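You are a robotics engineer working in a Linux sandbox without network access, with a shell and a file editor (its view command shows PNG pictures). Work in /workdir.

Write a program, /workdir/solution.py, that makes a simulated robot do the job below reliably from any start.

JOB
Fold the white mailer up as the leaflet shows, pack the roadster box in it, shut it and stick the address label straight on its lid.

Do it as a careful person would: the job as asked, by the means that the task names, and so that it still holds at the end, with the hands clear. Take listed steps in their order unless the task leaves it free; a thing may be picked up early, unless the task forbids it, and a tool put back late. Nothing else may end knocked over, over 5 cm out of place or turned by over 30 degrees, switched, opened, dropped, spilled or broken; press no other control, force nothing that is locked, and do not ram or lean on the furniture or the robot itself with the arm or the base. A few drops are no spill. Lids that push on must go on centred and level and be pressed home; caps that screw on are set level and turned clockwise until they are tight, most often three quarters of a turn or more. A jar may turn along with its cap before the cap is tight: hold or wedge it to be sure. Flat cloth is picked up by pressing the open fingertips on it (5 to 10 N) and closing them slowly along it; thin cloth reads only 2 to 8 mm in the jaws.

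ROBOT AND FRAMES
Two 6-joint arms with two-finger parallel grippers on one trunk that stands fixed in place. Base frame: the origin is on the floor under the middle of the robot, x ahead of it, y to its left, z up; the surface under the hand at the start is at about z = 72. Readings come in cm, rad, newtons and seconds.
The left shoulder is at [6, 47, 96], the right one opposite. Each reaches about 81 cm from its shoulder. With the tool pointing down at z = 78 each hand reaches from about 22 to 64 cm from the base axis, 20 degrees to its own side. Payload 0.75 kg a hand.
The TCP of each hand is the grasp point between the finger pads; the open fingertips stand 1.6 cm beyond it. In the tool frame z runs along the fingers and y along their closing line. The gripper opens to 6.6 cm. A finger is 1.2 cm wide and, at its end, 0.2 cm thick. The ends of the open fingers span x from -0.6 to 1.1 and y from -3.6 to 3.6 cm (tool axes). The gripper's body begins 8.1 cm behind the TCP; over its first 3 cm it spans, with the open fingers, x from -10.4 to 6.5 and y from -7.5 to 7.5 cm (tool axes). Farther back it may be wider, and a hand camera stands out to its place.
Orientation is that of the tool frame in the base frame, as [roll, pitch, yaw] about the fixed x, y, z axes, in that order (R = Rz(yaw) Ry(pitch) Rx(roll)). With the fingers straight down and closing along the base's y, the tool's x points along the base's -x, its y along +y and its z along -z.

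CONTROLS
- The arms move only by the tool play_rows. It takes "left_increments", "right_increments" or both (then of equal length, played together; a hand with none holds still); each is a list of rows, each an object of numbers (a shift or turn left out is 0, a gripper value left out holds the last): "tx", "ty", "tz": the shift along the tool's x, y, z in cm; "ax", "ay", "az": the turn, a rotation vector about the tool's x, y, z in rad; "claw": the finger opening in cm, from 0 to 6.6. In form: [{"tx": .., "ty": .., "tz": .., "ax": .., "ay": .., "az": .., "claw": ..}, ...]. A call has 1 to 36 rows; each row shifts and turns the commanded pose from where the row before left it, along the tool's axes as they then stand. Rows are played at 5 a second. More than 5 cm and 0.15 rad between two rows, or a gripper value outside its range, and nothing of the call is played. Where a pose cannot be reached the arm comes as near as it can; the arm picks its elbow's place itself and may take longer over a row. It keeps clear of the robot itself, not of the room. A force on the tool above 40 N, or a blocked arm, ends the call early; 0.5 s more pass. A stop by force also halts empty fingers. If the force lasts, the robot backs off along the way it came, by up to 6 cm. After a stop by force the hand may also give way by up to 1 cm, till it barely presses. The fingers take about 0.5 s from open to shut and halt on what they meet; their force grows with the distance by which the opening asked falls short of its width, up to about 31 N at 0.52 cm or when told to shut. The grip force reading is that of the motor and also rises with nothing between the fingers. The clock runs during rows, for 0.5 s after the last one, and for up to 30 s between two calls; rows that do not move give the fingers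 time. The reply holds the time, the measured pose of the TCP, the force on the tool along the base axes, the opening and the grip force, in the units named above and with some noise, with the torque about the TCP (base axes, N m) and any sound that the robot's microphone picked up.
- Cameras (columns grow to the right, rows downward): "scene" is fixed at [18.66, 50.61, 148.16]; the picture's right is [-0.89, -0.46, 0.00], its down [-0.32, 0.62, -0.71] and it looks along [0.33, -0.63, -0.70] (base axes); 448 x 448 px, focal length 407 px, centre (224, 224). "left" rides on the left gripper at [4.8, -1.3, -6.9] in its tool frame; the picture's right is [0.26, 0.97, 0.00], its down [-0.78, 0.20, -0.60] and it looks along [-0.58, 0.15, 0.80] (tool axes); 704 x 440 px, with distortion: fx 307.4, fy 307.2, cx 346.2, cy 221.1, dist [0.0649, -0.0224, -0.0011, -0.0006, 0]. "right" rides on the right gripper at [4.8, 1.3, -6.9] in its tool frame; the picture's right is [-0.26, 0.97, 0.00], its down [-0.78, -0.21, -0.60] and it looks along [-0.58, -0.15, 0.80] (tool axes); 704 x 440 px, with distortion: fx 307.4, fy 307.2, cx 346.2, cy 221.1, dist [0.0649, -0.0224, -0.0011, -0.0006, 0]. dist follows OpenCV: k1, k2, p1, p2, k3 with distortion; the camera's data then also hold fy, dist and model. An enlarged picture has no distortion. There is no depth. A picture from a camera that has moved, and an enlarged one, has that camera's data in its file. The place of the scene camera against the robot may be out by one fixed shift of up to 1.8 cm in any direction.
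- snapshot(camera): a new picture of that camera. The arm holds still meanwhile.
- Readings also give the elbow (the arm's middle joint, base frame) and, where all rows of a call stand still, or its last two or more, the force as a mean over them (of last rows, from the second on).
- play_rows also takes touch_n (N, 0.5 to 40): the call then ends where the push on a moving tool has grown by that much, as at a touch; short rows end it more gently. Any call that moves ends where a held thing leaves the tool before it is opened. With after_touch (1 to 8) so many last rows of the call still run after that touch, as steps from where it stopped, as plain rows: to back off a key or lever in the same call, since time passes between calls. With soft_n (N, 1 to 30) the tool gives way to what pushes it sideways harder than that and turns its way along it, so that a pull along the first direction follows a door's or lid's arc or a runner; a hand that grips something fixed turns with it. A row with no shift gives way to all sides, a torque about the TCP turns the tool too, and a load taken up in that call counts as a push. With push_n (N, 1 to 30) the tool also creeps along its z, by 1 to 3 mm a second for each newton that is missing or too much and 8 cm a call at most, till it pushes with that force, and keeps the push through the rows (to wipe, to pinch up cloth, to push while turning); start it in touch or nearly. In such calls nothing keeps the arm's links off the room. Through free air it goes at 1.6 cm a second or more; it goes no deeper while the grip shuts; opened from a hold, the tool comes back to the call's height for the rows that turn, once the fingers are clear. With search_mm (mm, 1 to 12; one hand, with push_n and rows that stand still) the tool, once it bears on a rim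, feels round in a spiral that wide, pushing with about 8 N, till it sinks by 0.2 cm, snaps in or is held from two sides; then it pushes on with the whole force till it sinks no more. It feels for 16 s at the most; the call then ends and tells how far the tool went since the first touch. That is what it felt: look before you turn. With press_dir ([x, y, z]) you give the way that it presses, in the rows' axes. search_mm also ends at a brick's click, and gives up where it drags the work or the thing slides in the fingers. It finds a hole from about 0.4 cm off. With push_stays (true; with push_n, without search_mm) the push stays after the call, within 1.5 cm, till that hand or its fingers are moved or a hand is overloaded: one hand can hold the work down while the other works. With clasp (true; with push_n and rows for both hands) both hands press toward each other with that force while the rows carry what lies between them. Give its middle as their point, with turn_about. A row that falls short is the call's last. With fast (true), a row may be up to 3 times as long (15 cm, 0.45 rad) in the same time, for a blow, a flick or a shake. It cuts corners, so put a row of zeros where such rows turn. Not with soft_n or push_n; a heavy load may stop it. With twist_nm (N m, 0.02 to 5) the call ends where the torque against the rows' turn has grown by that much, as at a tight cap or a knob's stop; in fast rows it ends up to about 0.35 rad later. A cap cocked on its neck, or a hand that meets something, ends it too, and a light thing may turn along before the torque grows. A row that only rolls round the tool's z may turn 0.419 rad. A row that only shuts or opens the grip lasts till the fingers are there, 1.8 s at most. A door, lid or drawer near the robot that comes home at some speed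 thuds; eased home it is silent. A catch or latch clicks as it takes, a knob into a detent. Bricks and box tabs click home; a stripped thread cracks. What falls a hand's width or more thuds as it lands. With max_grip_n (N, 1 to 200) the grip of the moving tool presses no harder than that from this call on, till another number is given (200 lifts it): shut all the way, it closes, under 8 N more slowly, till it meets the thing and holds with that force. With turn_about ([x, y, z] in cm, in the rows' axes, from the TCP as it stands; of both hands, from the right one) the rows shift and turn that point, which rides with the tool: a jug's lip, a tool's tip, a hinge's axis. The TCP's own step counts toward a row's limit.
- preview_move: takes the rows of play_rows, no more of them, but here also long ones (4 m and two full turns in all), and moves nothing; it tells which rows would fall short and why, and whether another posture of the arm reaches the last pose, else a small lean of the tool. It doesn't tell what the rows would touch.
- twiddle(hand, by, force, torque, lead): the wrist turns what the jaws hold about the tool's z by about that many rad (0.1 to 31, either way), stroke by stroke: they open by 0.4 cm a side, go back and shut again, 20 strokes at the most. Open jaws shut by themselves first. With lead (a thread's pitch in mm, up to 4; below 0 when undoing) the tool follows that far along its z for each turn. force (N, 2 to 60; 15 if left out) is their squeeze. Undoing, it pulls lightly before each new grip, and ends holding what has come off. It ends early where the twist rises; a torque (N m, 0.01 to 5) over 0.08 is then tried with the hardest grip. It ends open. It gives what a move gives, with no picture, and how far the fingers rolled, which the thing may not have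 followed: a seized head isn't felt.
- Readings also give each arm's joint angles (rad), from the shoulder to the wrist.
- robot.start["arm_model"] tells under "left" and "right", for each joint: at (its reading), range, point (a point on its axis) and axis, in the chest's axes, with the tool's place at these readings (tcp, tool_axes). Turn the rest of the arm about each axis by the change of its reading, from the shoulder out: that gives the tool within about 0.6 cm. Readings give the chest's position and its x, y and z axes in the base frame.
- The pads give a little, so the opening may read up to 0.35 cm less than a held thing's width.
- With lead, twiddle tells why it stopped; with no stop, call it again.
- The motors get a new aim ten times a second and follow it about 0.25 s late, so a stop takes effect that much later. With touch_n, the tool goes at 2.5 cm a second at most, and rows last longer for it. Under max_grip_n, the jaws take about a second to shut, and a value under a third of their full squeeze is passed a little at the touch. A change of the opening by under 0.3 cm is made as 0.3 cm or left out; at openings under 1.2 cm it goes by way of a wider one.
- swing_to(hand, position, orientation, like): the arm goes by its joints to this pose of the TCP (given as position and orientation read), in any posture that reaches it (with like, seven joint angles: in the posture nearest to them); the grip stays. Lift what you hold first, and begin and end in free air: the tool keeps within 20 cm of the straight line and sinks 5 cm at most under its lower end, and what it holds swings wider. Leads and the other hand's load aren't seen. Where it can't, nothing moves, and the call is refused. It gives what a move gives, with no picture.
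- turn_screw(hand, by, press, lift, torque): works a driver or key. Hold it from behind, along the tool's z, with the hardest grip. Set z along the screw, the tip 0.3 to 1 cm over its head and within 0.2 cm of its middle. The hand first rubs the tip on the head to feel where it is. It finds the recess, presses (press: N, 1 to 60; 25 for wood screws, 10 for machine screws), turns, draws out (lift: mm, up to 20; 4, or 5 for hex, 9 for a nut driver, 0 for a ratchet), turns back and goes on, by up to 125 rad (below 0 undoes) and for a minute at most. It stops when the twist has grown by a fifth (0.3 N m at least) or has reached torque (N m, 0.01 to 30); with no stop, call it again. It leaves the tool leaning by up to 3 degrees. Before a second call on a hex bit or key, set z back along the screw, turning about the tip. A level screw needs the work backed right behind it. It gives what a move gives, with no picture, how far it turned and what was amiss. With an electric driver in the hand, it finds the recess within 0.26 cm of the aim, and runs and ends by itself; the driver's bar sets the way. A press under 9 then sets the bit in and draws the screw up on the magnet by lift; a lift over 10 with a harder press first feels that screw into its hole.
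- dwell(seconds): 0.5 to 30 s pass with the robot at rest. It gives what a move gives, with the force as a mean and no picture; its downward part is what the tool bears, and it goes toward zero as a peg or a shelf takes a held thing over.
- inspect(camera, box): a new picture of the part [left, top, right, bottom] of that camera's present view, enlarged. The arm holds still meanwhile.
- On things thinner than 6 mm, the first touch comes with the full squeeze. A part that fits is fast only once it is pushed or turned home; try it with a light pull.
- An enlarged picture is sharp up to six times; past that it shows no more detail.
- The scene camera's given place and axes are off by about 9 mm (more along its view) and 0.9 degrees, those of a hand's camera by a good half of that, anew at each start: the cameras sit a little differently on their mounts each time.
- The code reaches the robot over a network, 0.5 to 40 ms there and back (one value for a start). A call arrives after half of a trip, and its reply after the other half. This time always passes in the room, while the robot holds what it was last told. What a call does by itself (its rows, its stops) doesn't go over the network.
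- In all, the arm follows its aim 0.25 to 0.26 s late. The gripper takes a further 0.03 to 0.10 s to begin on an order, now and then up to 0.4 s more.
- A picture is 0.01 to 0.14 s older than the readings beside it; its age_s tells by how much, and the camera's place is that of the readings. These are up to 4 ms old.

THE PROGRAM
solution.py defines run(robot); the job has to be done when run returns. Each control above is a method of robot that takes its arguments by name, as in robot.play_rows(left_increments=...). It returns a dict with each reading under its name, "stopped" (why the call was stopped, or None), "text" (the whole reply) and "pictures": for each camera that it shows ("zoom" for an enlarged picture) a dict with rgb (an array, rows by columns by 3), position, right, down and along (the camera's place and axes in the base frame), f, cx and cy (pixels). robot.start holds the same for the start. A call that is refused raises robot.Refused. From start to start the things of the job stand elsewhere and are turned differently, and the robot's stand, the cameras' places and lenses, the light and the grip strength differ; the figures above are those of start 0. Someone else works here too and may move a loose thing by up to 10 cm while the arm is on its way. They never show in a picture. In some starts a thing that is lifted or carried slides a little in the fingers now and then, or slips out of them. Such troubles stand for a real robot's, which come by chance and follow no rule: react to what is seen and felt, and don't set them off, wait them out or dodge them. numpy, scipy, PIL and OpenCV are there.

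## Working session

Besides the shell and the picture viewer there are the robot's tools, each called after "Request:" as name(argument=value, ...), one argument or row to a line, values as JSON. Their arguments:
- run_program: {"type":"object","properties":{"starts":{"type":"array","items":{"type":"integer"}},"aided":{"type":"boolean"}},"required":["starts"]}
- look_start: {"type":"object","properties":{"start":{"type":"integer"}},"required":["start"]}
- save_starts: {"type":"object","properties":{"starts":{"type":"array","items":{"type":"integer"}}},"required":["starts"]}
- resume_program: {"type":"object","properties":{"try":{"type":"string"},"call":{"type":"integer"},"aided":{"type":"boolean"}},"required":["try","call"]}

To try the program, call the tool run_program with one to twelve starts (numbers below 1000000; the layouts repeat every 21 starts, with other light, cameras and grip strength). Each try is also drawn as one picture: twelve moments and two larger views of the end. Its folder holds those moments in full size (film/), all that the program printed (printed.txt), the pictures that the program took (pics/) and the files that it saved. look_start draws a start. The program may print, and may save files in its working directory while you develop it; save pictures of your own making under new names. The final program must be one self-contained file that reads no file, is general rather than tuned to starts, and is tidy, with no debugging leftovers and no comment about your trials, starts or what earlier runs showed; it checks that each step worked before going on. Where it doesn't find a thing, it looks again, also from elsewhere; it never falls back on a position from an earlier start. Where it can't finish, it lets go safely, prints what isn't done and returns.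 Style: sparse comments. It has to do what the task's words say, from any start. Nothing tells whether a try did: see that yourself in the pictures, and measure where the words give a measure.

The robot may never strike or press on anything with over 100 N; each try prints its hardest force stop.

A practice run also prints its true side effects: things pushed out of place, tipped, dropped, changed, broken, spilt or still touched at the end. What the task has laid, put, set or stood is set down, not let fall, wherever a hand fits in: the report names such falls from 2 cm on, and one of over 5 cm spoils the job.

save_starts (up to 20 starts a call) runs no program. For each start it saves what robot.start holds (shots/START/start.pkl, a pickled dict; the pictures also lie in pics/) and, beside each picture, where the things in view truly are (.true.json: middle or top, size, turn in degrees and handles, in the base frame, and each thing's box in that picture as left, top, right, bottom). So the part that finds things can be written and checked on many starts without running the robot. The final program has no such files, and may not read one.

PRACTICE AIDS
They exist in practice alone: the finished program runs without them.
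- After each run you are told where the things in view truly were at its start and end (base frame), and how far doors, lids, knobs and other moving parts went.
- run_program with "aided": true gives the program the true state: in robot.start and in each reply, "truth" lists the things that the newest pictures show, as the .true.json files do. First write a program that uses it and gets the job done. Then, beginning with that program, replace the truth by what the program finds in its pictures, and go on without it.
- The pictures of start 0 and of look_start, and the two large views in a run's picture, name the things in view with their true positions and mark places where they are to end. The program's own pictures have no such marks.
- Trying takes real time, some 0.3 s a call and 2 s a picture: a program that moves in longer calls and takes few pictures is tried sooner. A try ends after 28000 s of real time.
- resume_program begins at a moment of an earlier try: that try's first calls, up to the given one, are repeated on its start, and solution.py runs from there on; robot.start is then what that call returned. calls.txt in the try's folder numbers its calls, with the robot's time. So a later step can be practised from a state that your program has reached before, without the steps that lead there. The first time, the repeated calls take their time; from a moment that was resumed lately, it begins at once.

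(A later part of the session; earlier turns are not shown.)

```bash
cd /workdir/src; cat c_card.py d_see.py
```

```text
"#The mailer, in its own axes: u along its length, v toward the lid, and up"
CARD = .28
def symmetric(half): return half + [(-u, v) for u, v in half[::-1]]
def cut_blank():
    """Each panel's parent, a point on its crease, the crease's direction and the outline."""
    panels = {"base": (None, ZERO, U, symmetric([(8.83, -5.26), (8.83, 5.26)])),
              "front": ("base", -5.26 * V, -U, symmetric([(0, -8.92), (.54, -9.06), (.93, -9.46), (1.08, -10), (8.5, -10), (8.5, -5.26)])[:-1]),
              "back": ("base", 5.26 * V, U, symmetric([(8.5, 5.26), (8.5, 10.07)])),
              "lid": ("back", 10.07 * V, U, symmetric([(7.71, 10.07), (7.71, 20.22)])),
              "flap": ("lid", 20.22 * V, U, symmetric([(7.18, 20.22), (7.18, 22.3), (6.9, 23.32), (6.1, 24.05), (5.1, 24.3)]))}
    for hand, side in SIDE.items():
        for name, parent, outline in (
                ("front ear", "front", [(8.5, -9.8), (10.8, -9.62), (13.17, -8.17), (13.17, -5.87), (12.75, -5.5), (8.5, -5.5)]),
                ("back ear", "back", [(8.5, 5.5), (12.75, 5.5), (13.17, 5.87), (13.17, 8.17), (10.8, 9.6), (8.5, 9.78)]),
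                ("wing", "lid", [(7.71, 10.26), (8.55, 10.48), (9.28, 11.02), (9.93, 11.82), (11.48, 14.6), (11.48, 18.13), (7.71, 19.47)]),
                ("outer", "base", [(8.83, -5.3), (13.63, -5.3), (13.63, 5.3), (8.83, 5.3)]),
                ("top", hand + " outer", [(13.63, -4.9), (14.31, -4.9), (14.31, 4.9), (13.63, 4.9)]),
                ("inner", hand + " top", [(14.31, -4.9), (18.68, -4.6), (18.68, 4.6), (14.31, 4.9)])):
            panels[f"{hand} {name}"] = parent, side * outline[0][0] * U, -side * V, [(side * u, v) for u, v in outline[::side]]
    return panels
PANELS = cut_blank()
CREASES = list(PANELS)[1:]
def placed(folds):
    """Each panel's turn and shift from the flat blank."""
    out = {"base": (np.eye(3), ZERO)}
    for name in CREASES:
        parent, at, axis, _ = PANELS[name]; R, t = out[parent]; hinge = at + UP * CARD / 2; Q = rot(axis * np.radians(folds.get(name, 0)))
        out[name] = R @ Q, R @ (hinge - Q @ hinge) + t
    return out
def spot(folds, name, u, v, z=0):
    R, t = placed(folds)[name]
    return R @ [u, v, z] + t
def within(name, points):
    outline = np.array(PANELS[name][3]); along = np.roll(outline, -1, 0) - outline
    if name == "front": return (np.abs(points[:, :2] - [0, -7.63]) < [8.5, 2.37]).all(1)
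    return (along[:, 0] * (points[:, 1:2] - outline[:, 1]) >= along[:, 1] * (points[:, :1] - outline[:, 0])).all(1)
def tip_at(p, R, opening, side):
    """Where the middle between the tips has to be for the finger on that side to have its tip at p."""
    return np.array(p, float) - R[:, 1] * np.sign(R[:, 1] @ side) * opening / 2
def against(folds, name, u, v, R, opening=0, side=None, depth=4):
    """Where the tool has to be for a finger to bear on a panel's outer face with its tip over (u, v)."""
    Q, t = placed(folds)[name]; middle = ZERO if side is None else tip_at(ZERO, R, opening, side)
    fingers = np.vstack([finger(k, opening, depth) for k in ((-1, 1) if side is None else [np.sign(R[:, 1] @ side)])])
    points = (fingers @ R.T + middle) @ Q + [u, v, 0]
    return Q @ [u, v, -max(points[within(name, points), 2], default=0)] + t + middle
class Frame:
    """Turns waypoints given in a thing's axes for the right hand into waypoints for either hand, mirrored for the left."""
    def __init__(s, pose, hand):
        s.R = rz(pose["yaw"]) @ np.diag([SIDE[hand], 1, 1]); s.t = np.array([pose["x"], pose["y"], TABLE]); s.flip = np.diag([1, SIDE[hand], 1])
    def __call__(s, p, R=None, claw=None, force=ZERO): return s.R @ p + s.t, None if R is None else s.R @ R @ s.flip, claw, s.R @ force
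    def local(s, p): return s.R.T @ (p - s.t)

"#Seeing"
DIRECTIONS = 12
class View:
    """A hand camera's picture with its place, what the robot hides in it, and its edges by direction."""
    def __init__(s, rig, hand, picture):
        s.arm = rig.arm[hand]; s.q = s.arm.q; s.lens = picture; s.eye, s.axes = s.arm.camera(s.q)
        s.rgb = picture["rgb"].astype(np.float32); hidden = np.zeros(s.rgb.shape[:2], np.uint8); other = rig.arm[OTHER[hand]]
        for part in s.arm.parts(s.q, s.arm.width)[:2] + other.parts(other.q, other.width):
            part = part[(part - s.eye) @ s.axes[:, 2] > 1.5]
            if len(part): cv2.fillConvexPoly(hidden, cv2.convexHull(np.int32(s.project(part))), 1)
        hidden[:1] = hidden[-1:] = hidden[:, :1] = hidden[:, -1:] = 1
        s.free = cv2.distanceTransform(1 - hidden, cv2.DIST_L2, 3) > 7
        light = cv2.GaussianBlur(np.log(s.rgb + 15), (0, 0), .7); light = 2 * light - light.mean(2, keepdims=True)
        x, y = np.meshgrid(*[np.arange(-5., 6)] * 2); edges = []; mean = np.full((1, 3), 1 / 3)
        for a in np.arange(DIRECTIONS) * 180 / DIRECTIONS:
            line = np.exp(-(x * cos(a) + y * sin(a)) ** 2 / .5 - (y * cos(a) - x * sin(a)) ** 2 / 18); line[line < .05] = 0
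            smooth = cv2.filter2D(light, -1, line / line.sum()); sobel = np.outer([1, 2, 1], [-1, 0, 1]) / 8
            across, along = [cv2.sqrt(cv2.transform(cv2.filter2D(smooth, -1, sobel * cos(b) + sobel.T * sin(b)) ** 2, mean)) for b in (a, a + 90)]
            edge = np.maximum(0, across - along / 2); edges.append(np.maximum(0, edge - .6 * cv2.blur(edge, (13, 13))))
        s.edges = np.array(edges); s.supports = {}
    def project(s, points):
        d = (points - s.eye) @ s.axes; depth = np.maximum(d[..., 2], .5); x, y = d[..., 0] / depth, d[..., 1] / depth
        k1, k2, p1, p2, _ = s.lens["dist"]; r2 = np.minimum(x * x + y * y, 2); k = 1 + k1 * r2 + k2 * r2 * r2
        x, y = x * k + 2 * p1 * x * y + p2 * (r2 + 2 * x * x), y * k + p1 * (r2 + 2 * y * y) + 2 * p2 * x * y
        return np.clip(np.stack([s.lens["f"] * x + s.lens["cx"], s.lens["fy"] * y + s.lens["cy"]], -1) - .5, -9000, 9000)
    def pixel(s, at): return np.clip(np.rint(at[..., 1]).astype(int), 0, s.free.shape[0] - 1), np.clip(np.rint(at[..., 0]).astype(int), 0, s.free.shape[1] - 1)
    def trace(s, points, tangents):
        """Where bits of edge lie in the picture, their normals, direction bins and lengths in pixels."""
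        at = s.project(points); step = s.project(points + tangents / 2) - s.project(points - tangents / 2); length = norm(step) + 1e-9
        bins = np.rint(np.arctan2(step[..., 0], -step[..., 1]) / np.pi * DIRECTIONS).astype(int) % DIRECTIONS
        return at, step[..., ::-1] * [-1, 1] / length[..., None], bins, np.minimum(length, 8) * s.free[s.pixel(at)]
    def support(s, slack):
        """How much more of an edge there is within so many pixels than chance would give."""
        if slack not in s.supports:
            disc = cv2.getStructuringElement(cv2.MORPH_ELLIPSE, (2 * slack + 1,) * 2)
            near = [cv2.GaussianBlur(cv2.dilate(e ** 2 / (e ** 2 + .025 ** 2), disc), (0, 0), .4 + slack / 2) for e in s.edges]
            s.supports[slack] = np.array([n - .25 - .5 * cv2.blur(n, (41, 41)) for n in near])
        return s.supports[slack]
    def snap(s, points, tangents, weights, reach):
        """The likeliest edge across each bit of edge: its place, the normal and a weight."""
        at, normals, bins, lengths = s.trace(points, tangents); offsets = np.arange(-2 * reach, 2 * reach + .1, .5); each = np.arange(len(at))
        line = at[:, None] + offsets[:, None] * normals[:, None]
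        found = map_coordinates(s.edges, [bins[:, None] + 0 * offsets, line[..., 1], line[..., 0]], order=1) * s.free[s.pixel(line)]
        before, here, after = found[:, :-2], found[:, 1:-1], found[:, 2:]
        merit = here / (here + .04) * (here >= before) * (here > after) * np.exp(-(offsets[1:-1] / reach) ** 2 / 2); best = merit.argmax(1)
        before, here, after = before[each, best], here[each, best], after[each, best]
        offset = offsets[best + 1] + np.clip((after - before) / (2 * here - before - after + 1e-9), -1, 1) / 4
        return at + offset[:, None] * normals, normals, weights * lengths / 8 * (merit.max(1) > 0) * here ** 2 / (here ** 2 + .025 ** 2)
    def paleness(s):
        """1 where a lit pixel has the colour of card, -1 where that of the table, 0 where it cannot be told."""
        rgb = cv2.GaussianBlur(s.rgb, (0, 0), 1.2) + 5; blue = np.log(rgb[..., 2] / rgb[..., 0])
        lit = s.free & (rgb[..., 0] > .5 * np.percentile(rgb[s.free, 0], 85)); wood, card = np.percentile(blue[lit], [7, 93])
        return lit * np.clip(5 * (blue - (wood + card) / 2) / max(.3, card - wood), -1, 1)
    def border(s, image, points, tangents, reach):
        """Like snap, for where an image turns from 1 inside an outline to -1 outside."""
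        at, normals, _, lengths = s.trace(points, tangents); offsets = np.arange(-reach, reach + 1)
        total = np.cumsum(image[s.pixel(at[:, None] + offsets[:, None] * normals[:, None])], 1); peak = total.max(1)
        return at + (offsets[total.argmax(1), None] + .5) * normals, normals, lengths / 8 * np.clip(np.minimum(peak, peak - total[:, -1]) / 5 - .4, 0, 1)
    def flatten(s, image, z, xs, ys):
        """An image of the picture's size laid on a level plane; 0 where the plane is not seen."""
        at = s.project(grid(xs, ys, [z])).reshape(len(xs), len(ys), 2)
        return np.float32((image * s.free)[s.pixel(at)])
def outline_bits(outline, step=.5):
    """The middles of short bits of an outline, and the bits as vectors."""
    corners = np.c_[outline, np.zeros(len(outline))]; middles, bits = [], []
    for a, b in zip(corners, np.roll(corners, -1, 0)):
        count = max(1, round(norm(b - a) / step)); middles += [a + (b - a) * (k + .5) / count for k in range(count)]; bits += [(b - a) / count] * count
    return np.array(middles), np.array(bits)
class Mailer:
    """The mailer's edges for a state, which holds x, y and yaw and the angle of each crease."""
    def __init__(s):
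        s.bits = {}
        for name, (_, _, _, outline) in PANELS.items():
            points, bits = outline_bits(outline); outward = np.cross(unit(bits), UP)
            if name == "base":
                for u, v in grid([-8.08, 8.08], [-2.65, 2.65]):
                    slot, across = outline_bits(np.array([(-.23, -1.05), (-.23, 1.05), (.23, 1.05), (.23, -1.05)]) + [u, v])
                    points, bits, outward = np.r_[points, slot], np.r_[bits, across], np.r_[outward, np.cross(unit(across), UP)]
            crease = np.full(len(points), "", object)
            for other in PANELS:
                if other != name and (PANELS[other][0] == name or PANELS[name][0] == other):
                    crease[within(other, points + .08 * outward)] = other if PANELS[other][0] == name else name
            s.bits[name] = np.r_[points, points + CARD * UP], np.r_[bits, bits], np.r_[outward, outward], np.r_[crease, crease]
    def frames(s, state):
        Z = rz(state["yaw"])
        return {name: (Z @ R, Z @ t + [state["x"], state["y"], TABLE]) for name, (R, t) in placed(state).items()}
    def edges(s, state):
        frames = s.frames(state)
        return np.vstack([s.bits[name][0] @ R.T + t for name, (R, t) in frames.items()]), np.vstack([s.bits[name][1] @ R.T for name, (R, _) in frames.items()])
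    def shown(s, state, eye):
        """How surely each bit of edge shows from there."""
        frames = s.frames(state); weights = []; owners = []
        for name, (R, t) in frames.items():
            points, _, outward, crease = s.bits[name]; toward = unit(R.T @ (eye - t) - points)
            facing = toward[:, 2] * np.sign(points[:, 2] - CARD / 2) > 0; rim = (toward * outward).sum(1) > .15
            weight = np.where(facing, 1, .5 * rim)
            for other in set(crease) - {""}: weight[crease == other] *= np.clip((abs(state[other]) - 20) / 80, 0, .6)
            weights.append(weight); owners += [name] * len(points)
        weights = np.concatenate(weights); live = np.flatnonzero(weights); points = s.edges(state)[0][live]; owners = np.array(owners)[live]
        for name, (R, t) in frames.items():
            local = (points - t) @ R; ray = unit(R.T @ (eye - t) - local)
            for face in (0, CARD):
                far = (face - local[:, 2]) / (ray[:, 2] + 1e-9); behind = np.flatnonzero((far > .25) & (owners != name))
                weights[live[behind[within(name, local[behind] + far[behind, None] * ray[behind])]]] = 0
        return weights
MAILER = Mailer()
def evidence(shape, state, views, slack=1):
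    """The length of the shape's edges that the pictures bear out, less what they don't, and the whole length in view."""
    points, tangents = shape.edges(state); total = whole = 0
    for view in views:
        at, _, bins, lengths = view.trace(points, tangents); lengths = lengths * shape.shown(state, view.eye)
        total += lengths @ view.support(slack)[(bins, *view.pixel(at))]; whole += lengths.sum()
    return total, whole
def slide_over(shape, state, views, reach, turn, step, slack):
    """The place and yaw near the state's that the pictures bear out best."""
    shifts = grid(*[np.arange(-reach, reach + .01, step)] * 2, [0]); weights = [shape.shown(state, view.eye) for view in views]; best = -np.inf, state
    for yaw in state["yaw"] + np.linspace(-turn, turn, 2 * int(turn / step / 5) + 1):
        points, tangents = shape.edges(state | dict(yaw=yaw)); total = 0
        for view, weight in zip(views, weights):
            some = np.flatnonzero(weight)[::2]; _, _, bins, lengths = view.trace(points[some], tangents[some])
            pixel = view.pixel(view.project(points[some] + shifts[:, None]))
            total = total + (view.support(slack)[(bins, *pixel)] * view.free[pixel]) @ (weight[some] * np.where(lengths > 0, lengths, 4))
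        x, y, _ = shifts[total.argmax()]
        if total.max() > best[0]: best = total.max(), state | dict(x=state["x"] + x, y=state["y"] + y, yaw=yaw)
    return best[1]
def refine(shape, state, doubts, views, reaches=(4, 3, 2, 1.5, 1.5), masks=None):
    """Fits the named parts of a state to the edges nearby, or to the borders of masks; doubts tells how far off each may be."""
    names = list(doubts); scale = np.array(list(doubts.values()), float); first = np.array([state[name] for name in names]); state = dict(state)
    for reach in reaches:
        points, tangents = shape.edges(state); nudged = np.array([shape.edges(state | {name: state[name] + .01 * doubts[name]})[0] for name in names]); terms = []
        for k, view in enumerate(views):
            weights = shape.shown(state, view.eye); live = weights > 0; at = view.project(points[live])
            goal, normals, weights = view.border(masks[k], points[live], tangents[live], reach) if masks else view.snap(points[live], tangents[live], weights[live], reach)
            terms.append((((view.project(nudged[:, live]) - at) * normals).sum(2).T / .01, ((goal - at) * normals).sum(1), weights))
        slopes, misses, weights = map(np.concatenate, zip(*terms)); off = ([state[name] for name in names] - first) / scale; step = 0 * off
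        for _ in range(4):
            trust = weights / (1 + (2 * (misses - slopes @ step) / reach) ** 2) / 4
            step = np.linalg.solve(slopes.T * trust @ slopes + np.eye(len(names)), slopes.T @ (trust * misses) - off)
        state.update(zip(names, first + (off + step) * scale))
    return state
def scan(state, name, span, views):
    """The angle of one crease that the pictures bear out best."""
    angles = state[name] + np.arange(-span, span + .1, 3)
    return state | {name: max(angles, key=lambda a: evidence(MAILER, state | {name: a}, views, 2)[0] - .1 * abs(a - state[name]))}
def fit_mailer(state, views, doubts, reach):
    """The state that the pictures show, and the share of its edges that they bear out."""
    if reach > 4: state = slide_over(MAILER, state, views, reach, 40, 1, 7)
    if reach: state = slide_over(MAILER, state, views, min(reach, 2.4), 3 * min(reach, 2.4), .3, 2)
    for name, doubt in doubts.items():
        if doubt > 4: state = scan(state, name, 2 * doubt, views)
    state = refine(MAILER, state, dict(x=.5, y=.5, yaw=2) | dict.fromkeys(CREASES, 2) | {name: 5 for name in doubts}, views)
    total, whole = evidence(MAILER, state, views)
    return state, total / max(whole, 300)
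def best_match(score, xs, ys, patches, yaws):
    """Where weighted outlines fit a score map best, as the share of a perfect fit and the pose."""
    step = xs[1] - xs[0]; half = int(max(norm(np.array(outline)).max() + rim for outline, rim, _ in patches) / step) + 1; best = -1, None
    for yaw in yaws:
        pattern = np.zeros((2 * half + 1,) * 2, np.float32)
        for outline, rim, weight in patches:
            corners = [np.int32(np.rint(((np.array(outline) @ rz(yaw)[:2, :2].T)[:, ::-1] / step + half) * 16))]
            cv2.fillPoly(pattern, corners, weight, shift=4)
            if rim: cv2.polylines(pattern, corners, True, weight, int(2 * rim / step), shift=4)
        fit = cv2.filter2D(score, -1, pattern, borderType=cv2.BORDER_CONSTANT) / np.abs(pattern).sum(); i, j = np.unravel_index(fit.argmax(), fit.shape)
        if fit[i, j] > best[0]: best = fit[i, j], dict(x=xs[i], y=ys[j], yaw=yaw)
    return best
FLAT = dict.fromkeys(CREASES, 0.)
def find_blank(view):
    xs, ys = np.arange(8, 68, .4), np.arange(-55, 45, .4); outlines = [panel[3] for panel in PANELS.values()]
    patches = [(outline, 2.5, -2) for outline in outlines] + [(outline, 0, 1) for outline in outlines]
    share, pose = best_match(view.flatten(view.paleness(), TABLE, xs, ys), xs, ys, patches, range(-180, 180, 4))
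    return FLAT | pose if share > .25 else None
def sight_blank(view, state):
    """Moves the view's camera to where it sees the flat blank as it does; gives that place in the blank's axes, or None."""
    points, tangents = MAILER.edges(state); live = MAILER.shown(state, view.eye) > .9; points, tangents = points[live], tangents[live]; pale = view.paleness()
    def misses(change):
        view.eye, view.axes = eye + change[:3], rot(change[3:]) @ axes
        return ((view.project(points) - goal) * normals).sum(1)
    for reach in (50, 50, 35, 25, 15, 10, 4, 3, 2, 1.5, 1.5):
        goal, normals, weights = view.border(pale, points, tangents, reach) if reach > 5 else view.snap(points, tangents, 1, reach)
        eye, axes = view.eye, view.axes; change = np.zeros(6)
        first = misses(change); slopes = np.column_stack([(misses(nudge) - first) / 1e-4 for nudge in 1e-4 * np.eye(6)])
        for _ in range(5):
            trust = weights / (1 + (3 * (first + slopes @ change) / reach) ** 2); certainty = slopes.T * trust @ slopes + np.diag([1, 1, 1, 900, 900, 900]) * reach
            change = -np.linalg.solve(certainty, slopes.T @ (trust * first))
        good = (np.abs(misses(change)) < 1.2) & (weights > .1)
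    if good.sum() < max(70, .6 * (view.trace(points, tangents)[3] > 0).sum()): return None
    Z = rz(state["yaw"]); both = np.kron(np.eye(2), Z)
    spread = both.T @ np.linalg.inv(certainty) @ both * 2 + np.diag([.05, .05, .05, .002, .002, .002]) ** 2
    return view.arm, view.q, Z.T @ (view.eye - [state["x"], state["y"], TABLE]), Z.T @ view.axes, np.linalg.inv(np.linalg.cholesky(spread))
ERROR_SIZES = np.r_[np.radians([2, 2, 2, 4, 3, 3]), [.6] * 3, np.radians([.6] * 3), [.35] * 3, np.radians([.6] * 3)]
def calibrate(arms, layouts):
    """Fits the arms' errors and the blank's poses to the sightings; layouts pairs each pose with those made of it."""
    def misses(x):
        for arm, errors in zip(arms, x[:36].reshape(2, 18)): arm.errors = errors * ERROR_SIZES
        out = [x[:36] / 2]
        for (px, py, yaw), (_, sightings) in zip(x[36:].reshape(-1, 3), layouts):
            for arm, q, eye, axes, whiten in sightings:
                p, R = arm.camera(q); miss = whiten @ np.r_[rz(-yaw) @ (p - [px, py, TABLE]) - eye, cv2.Rodrigues(rz(-yaw) @ R @ axes.T)[0][:, 0]]
                out.append(miss / (1 + miss @ miss / 30) ** .25)
        return np.concatenate(out)
    x = np.concatenate([arm.errors / ERROR_SIZES for arm in arms] + [[state[k] for k in ("x", "y", "yaw")] for state, _ in layouts])
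    x = least_squares(misses, x, ftol=1e-5).x; left = misses(x)[36:]
    for pose, (state, _) in zip(x[36:].reshape(-1, 3), layouts): state.update(zip(("x", "y", "yaw"), pose))
    for arm in arms: arm.goal = arm.pose(arm.wanted)
    return norm(left.reshape(-1, 6))
class Cuboid:
    """The outline of a box whose state holds x, y, yaw and the height z of its middle."""
    def __init__(s, size):
        s.half = np.array(size) / 2; bits = []
        for axis, side in grid([0, 1, 2], [-1, 1]):
            axes = np.roll(np.eye(3), -axis - 1, 0) * [[1], [side], [side]]; a, b, c = np.abs(axes) @ s.half
            if not a * b: continue
            points, along = outline_bits([(-a, -b), (a, -b), (a, b), (-a, b)], .25)
            bits.append(np.stack([points + c * UP, along, 0 * along + UP, np.cross(unit(along), UP)]) @ axes)
        s.points, s.along, s.faces, s.beside = np.concatenate(bits, 1)
    def frame(s, state): return rz(state["yaw"]) @ rx(state.get("pitch", 0)) @ ry(state.get("roll", 0)), np.array([state[k] for k in "xyz"])
    def edges(s, state):
        R, t = s.frame(state)
        return s.points @ R.T + t, s.along @ R.T
    def shown(s, state, eye):
        R, t = s.frame(state); toward = R.T @ (eye - t) - s.points
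        return 1. * ((toward * s.faces).sum(1) > 0) * (((toward * s.beside).sum(1) < 0) | (s.half[2] == 0))
    def overlap(s, state, view, mask):
        """How well the outline and a mask agree, from 0 to 1."""
        inside = cv2.fillConvexPoly(np.zeros(mask.shape, np.uint8), cv2.convexHull(np.int32(view.project(s.edges(state)[0]))), 1)
        around = (cv2.dilate(inside, np.ones((17, 17))) > 0) & view.free; inside = inside > 0; mask = mask > 0
        return (inside & mask & around).sum() / max(1, ((inside | mask) & around).sum(), .7 * inside.sum())
BOX, BOX_TOP, LABEL = Cuboid([10, 4.4, 3.4]), Cuboid([10, 4.4, 0]), Cuboid([6, 8, 0])
def rectangle(u, v, far=None): return [(-u, -v), (u, -v), (u, far or v), (-u, far or v)]
def filled(mask, gap):
    mask = cv2.morphologyEx(np.uint8(mask), cv2.MORPH_CLOSE, cv2.getStructuringElement(cv2.MORPH_ELLIPSE, (gap, gap)))
    for contour in cv2.findContours(mask, cv2.RETR_LIST, cv2.CHAIN_APPROX_SIMPLE)[0]:
        if cv2.contourArea(contour, True) > 0 and cv2.contourArea(contour) < 900: cv2.drawContours(mask, [contour], 0, 1, -1)
    return mask
def gaudy(view):
    """1 where a pixel has the box's yellow, red or blue, and -1 elsewhere."""
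    red, green, blue = cv2.split(cv2.GaussianBlur(view.rgb, (0, 0), .8) + 2)
    return view.free * (2. * filled(((blue < .33 * red) | (green < .5 * red) | (blue > 1.5 * red + 5)) & (green < 1.05 * np.maximum(red, blue)), 5) - 1)
def find_box(view, floor=TABLE):
    """The box's sides show their colours in some lights only, so its top alone is tried too."""
    xs, ys = np.arange(15, 68, .4), np.arange(-30, 52, .4); mask = gaudy(view); fits = []
    _, pose = best_match(view.flatten(mask, floor + 3.4, xs, ys), xs, ys, [(rectangle(6, 3.4), 1.5, -.5), (rectangle(6, 3.4), 0, 0), (rectangle(5, 2.2), 0, 1)], range(0, 180, 10))
    for shape in (BOX, BOX_TOP):
        state = refine(shape, pose | dict(z=floor + 3.4 - shape.half[2]), dict(x=2, y=2, yaw=20), [view], (25, 20, 12, 8, 6), [mask])
        fits.append((shape.overlap(state, view, mask), state))
    share, state = max(fits, key=lambda fit: fit[0])
    return state if share > .7 else None
def papery(view):
    """1 where a pixel has the label's white, print included, -1 where the feeder's dark grey, and -0.4 elsewhere."""
    red, _, blue = cv2.split(cv2.GaussianBlur(view.rgb, (0, 0), .7) + 2); bright = np.percentile(red[view.free], 85)
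    tint = np.percentile((blue / red)[view.free & (red > .5 * bright)], 15)
    return view.free * np.where(filled((blue > 1.22 * tint * red) & (red > .55 * bright), 7), 1, np.where(red < .5 * bright, -1, -.4))
def find_label(view, z=TABLE + 7.5):
    xs, ys = np.arange(20, 72, .3), np.arange(-66, -10, .3); mask = papery(view)
    _, pose = best_match(view.flatten(mask, z, xs, ys), xs, ys, [(rectangle(4.8, 1.8, 9), 0, -1), (rectangle(3, 4), .6, -.5), (rectangle(3, 4), 0, 1)], range(-180, 180, 6))
    state = refine(LABEL, pose | dict(z=z), dict(x=2, y=2, yaw=15), [view], (15, 10, 8, 6), [mask])
    return state if LABEL.overlap(state, view, mask) > .75 else None
```

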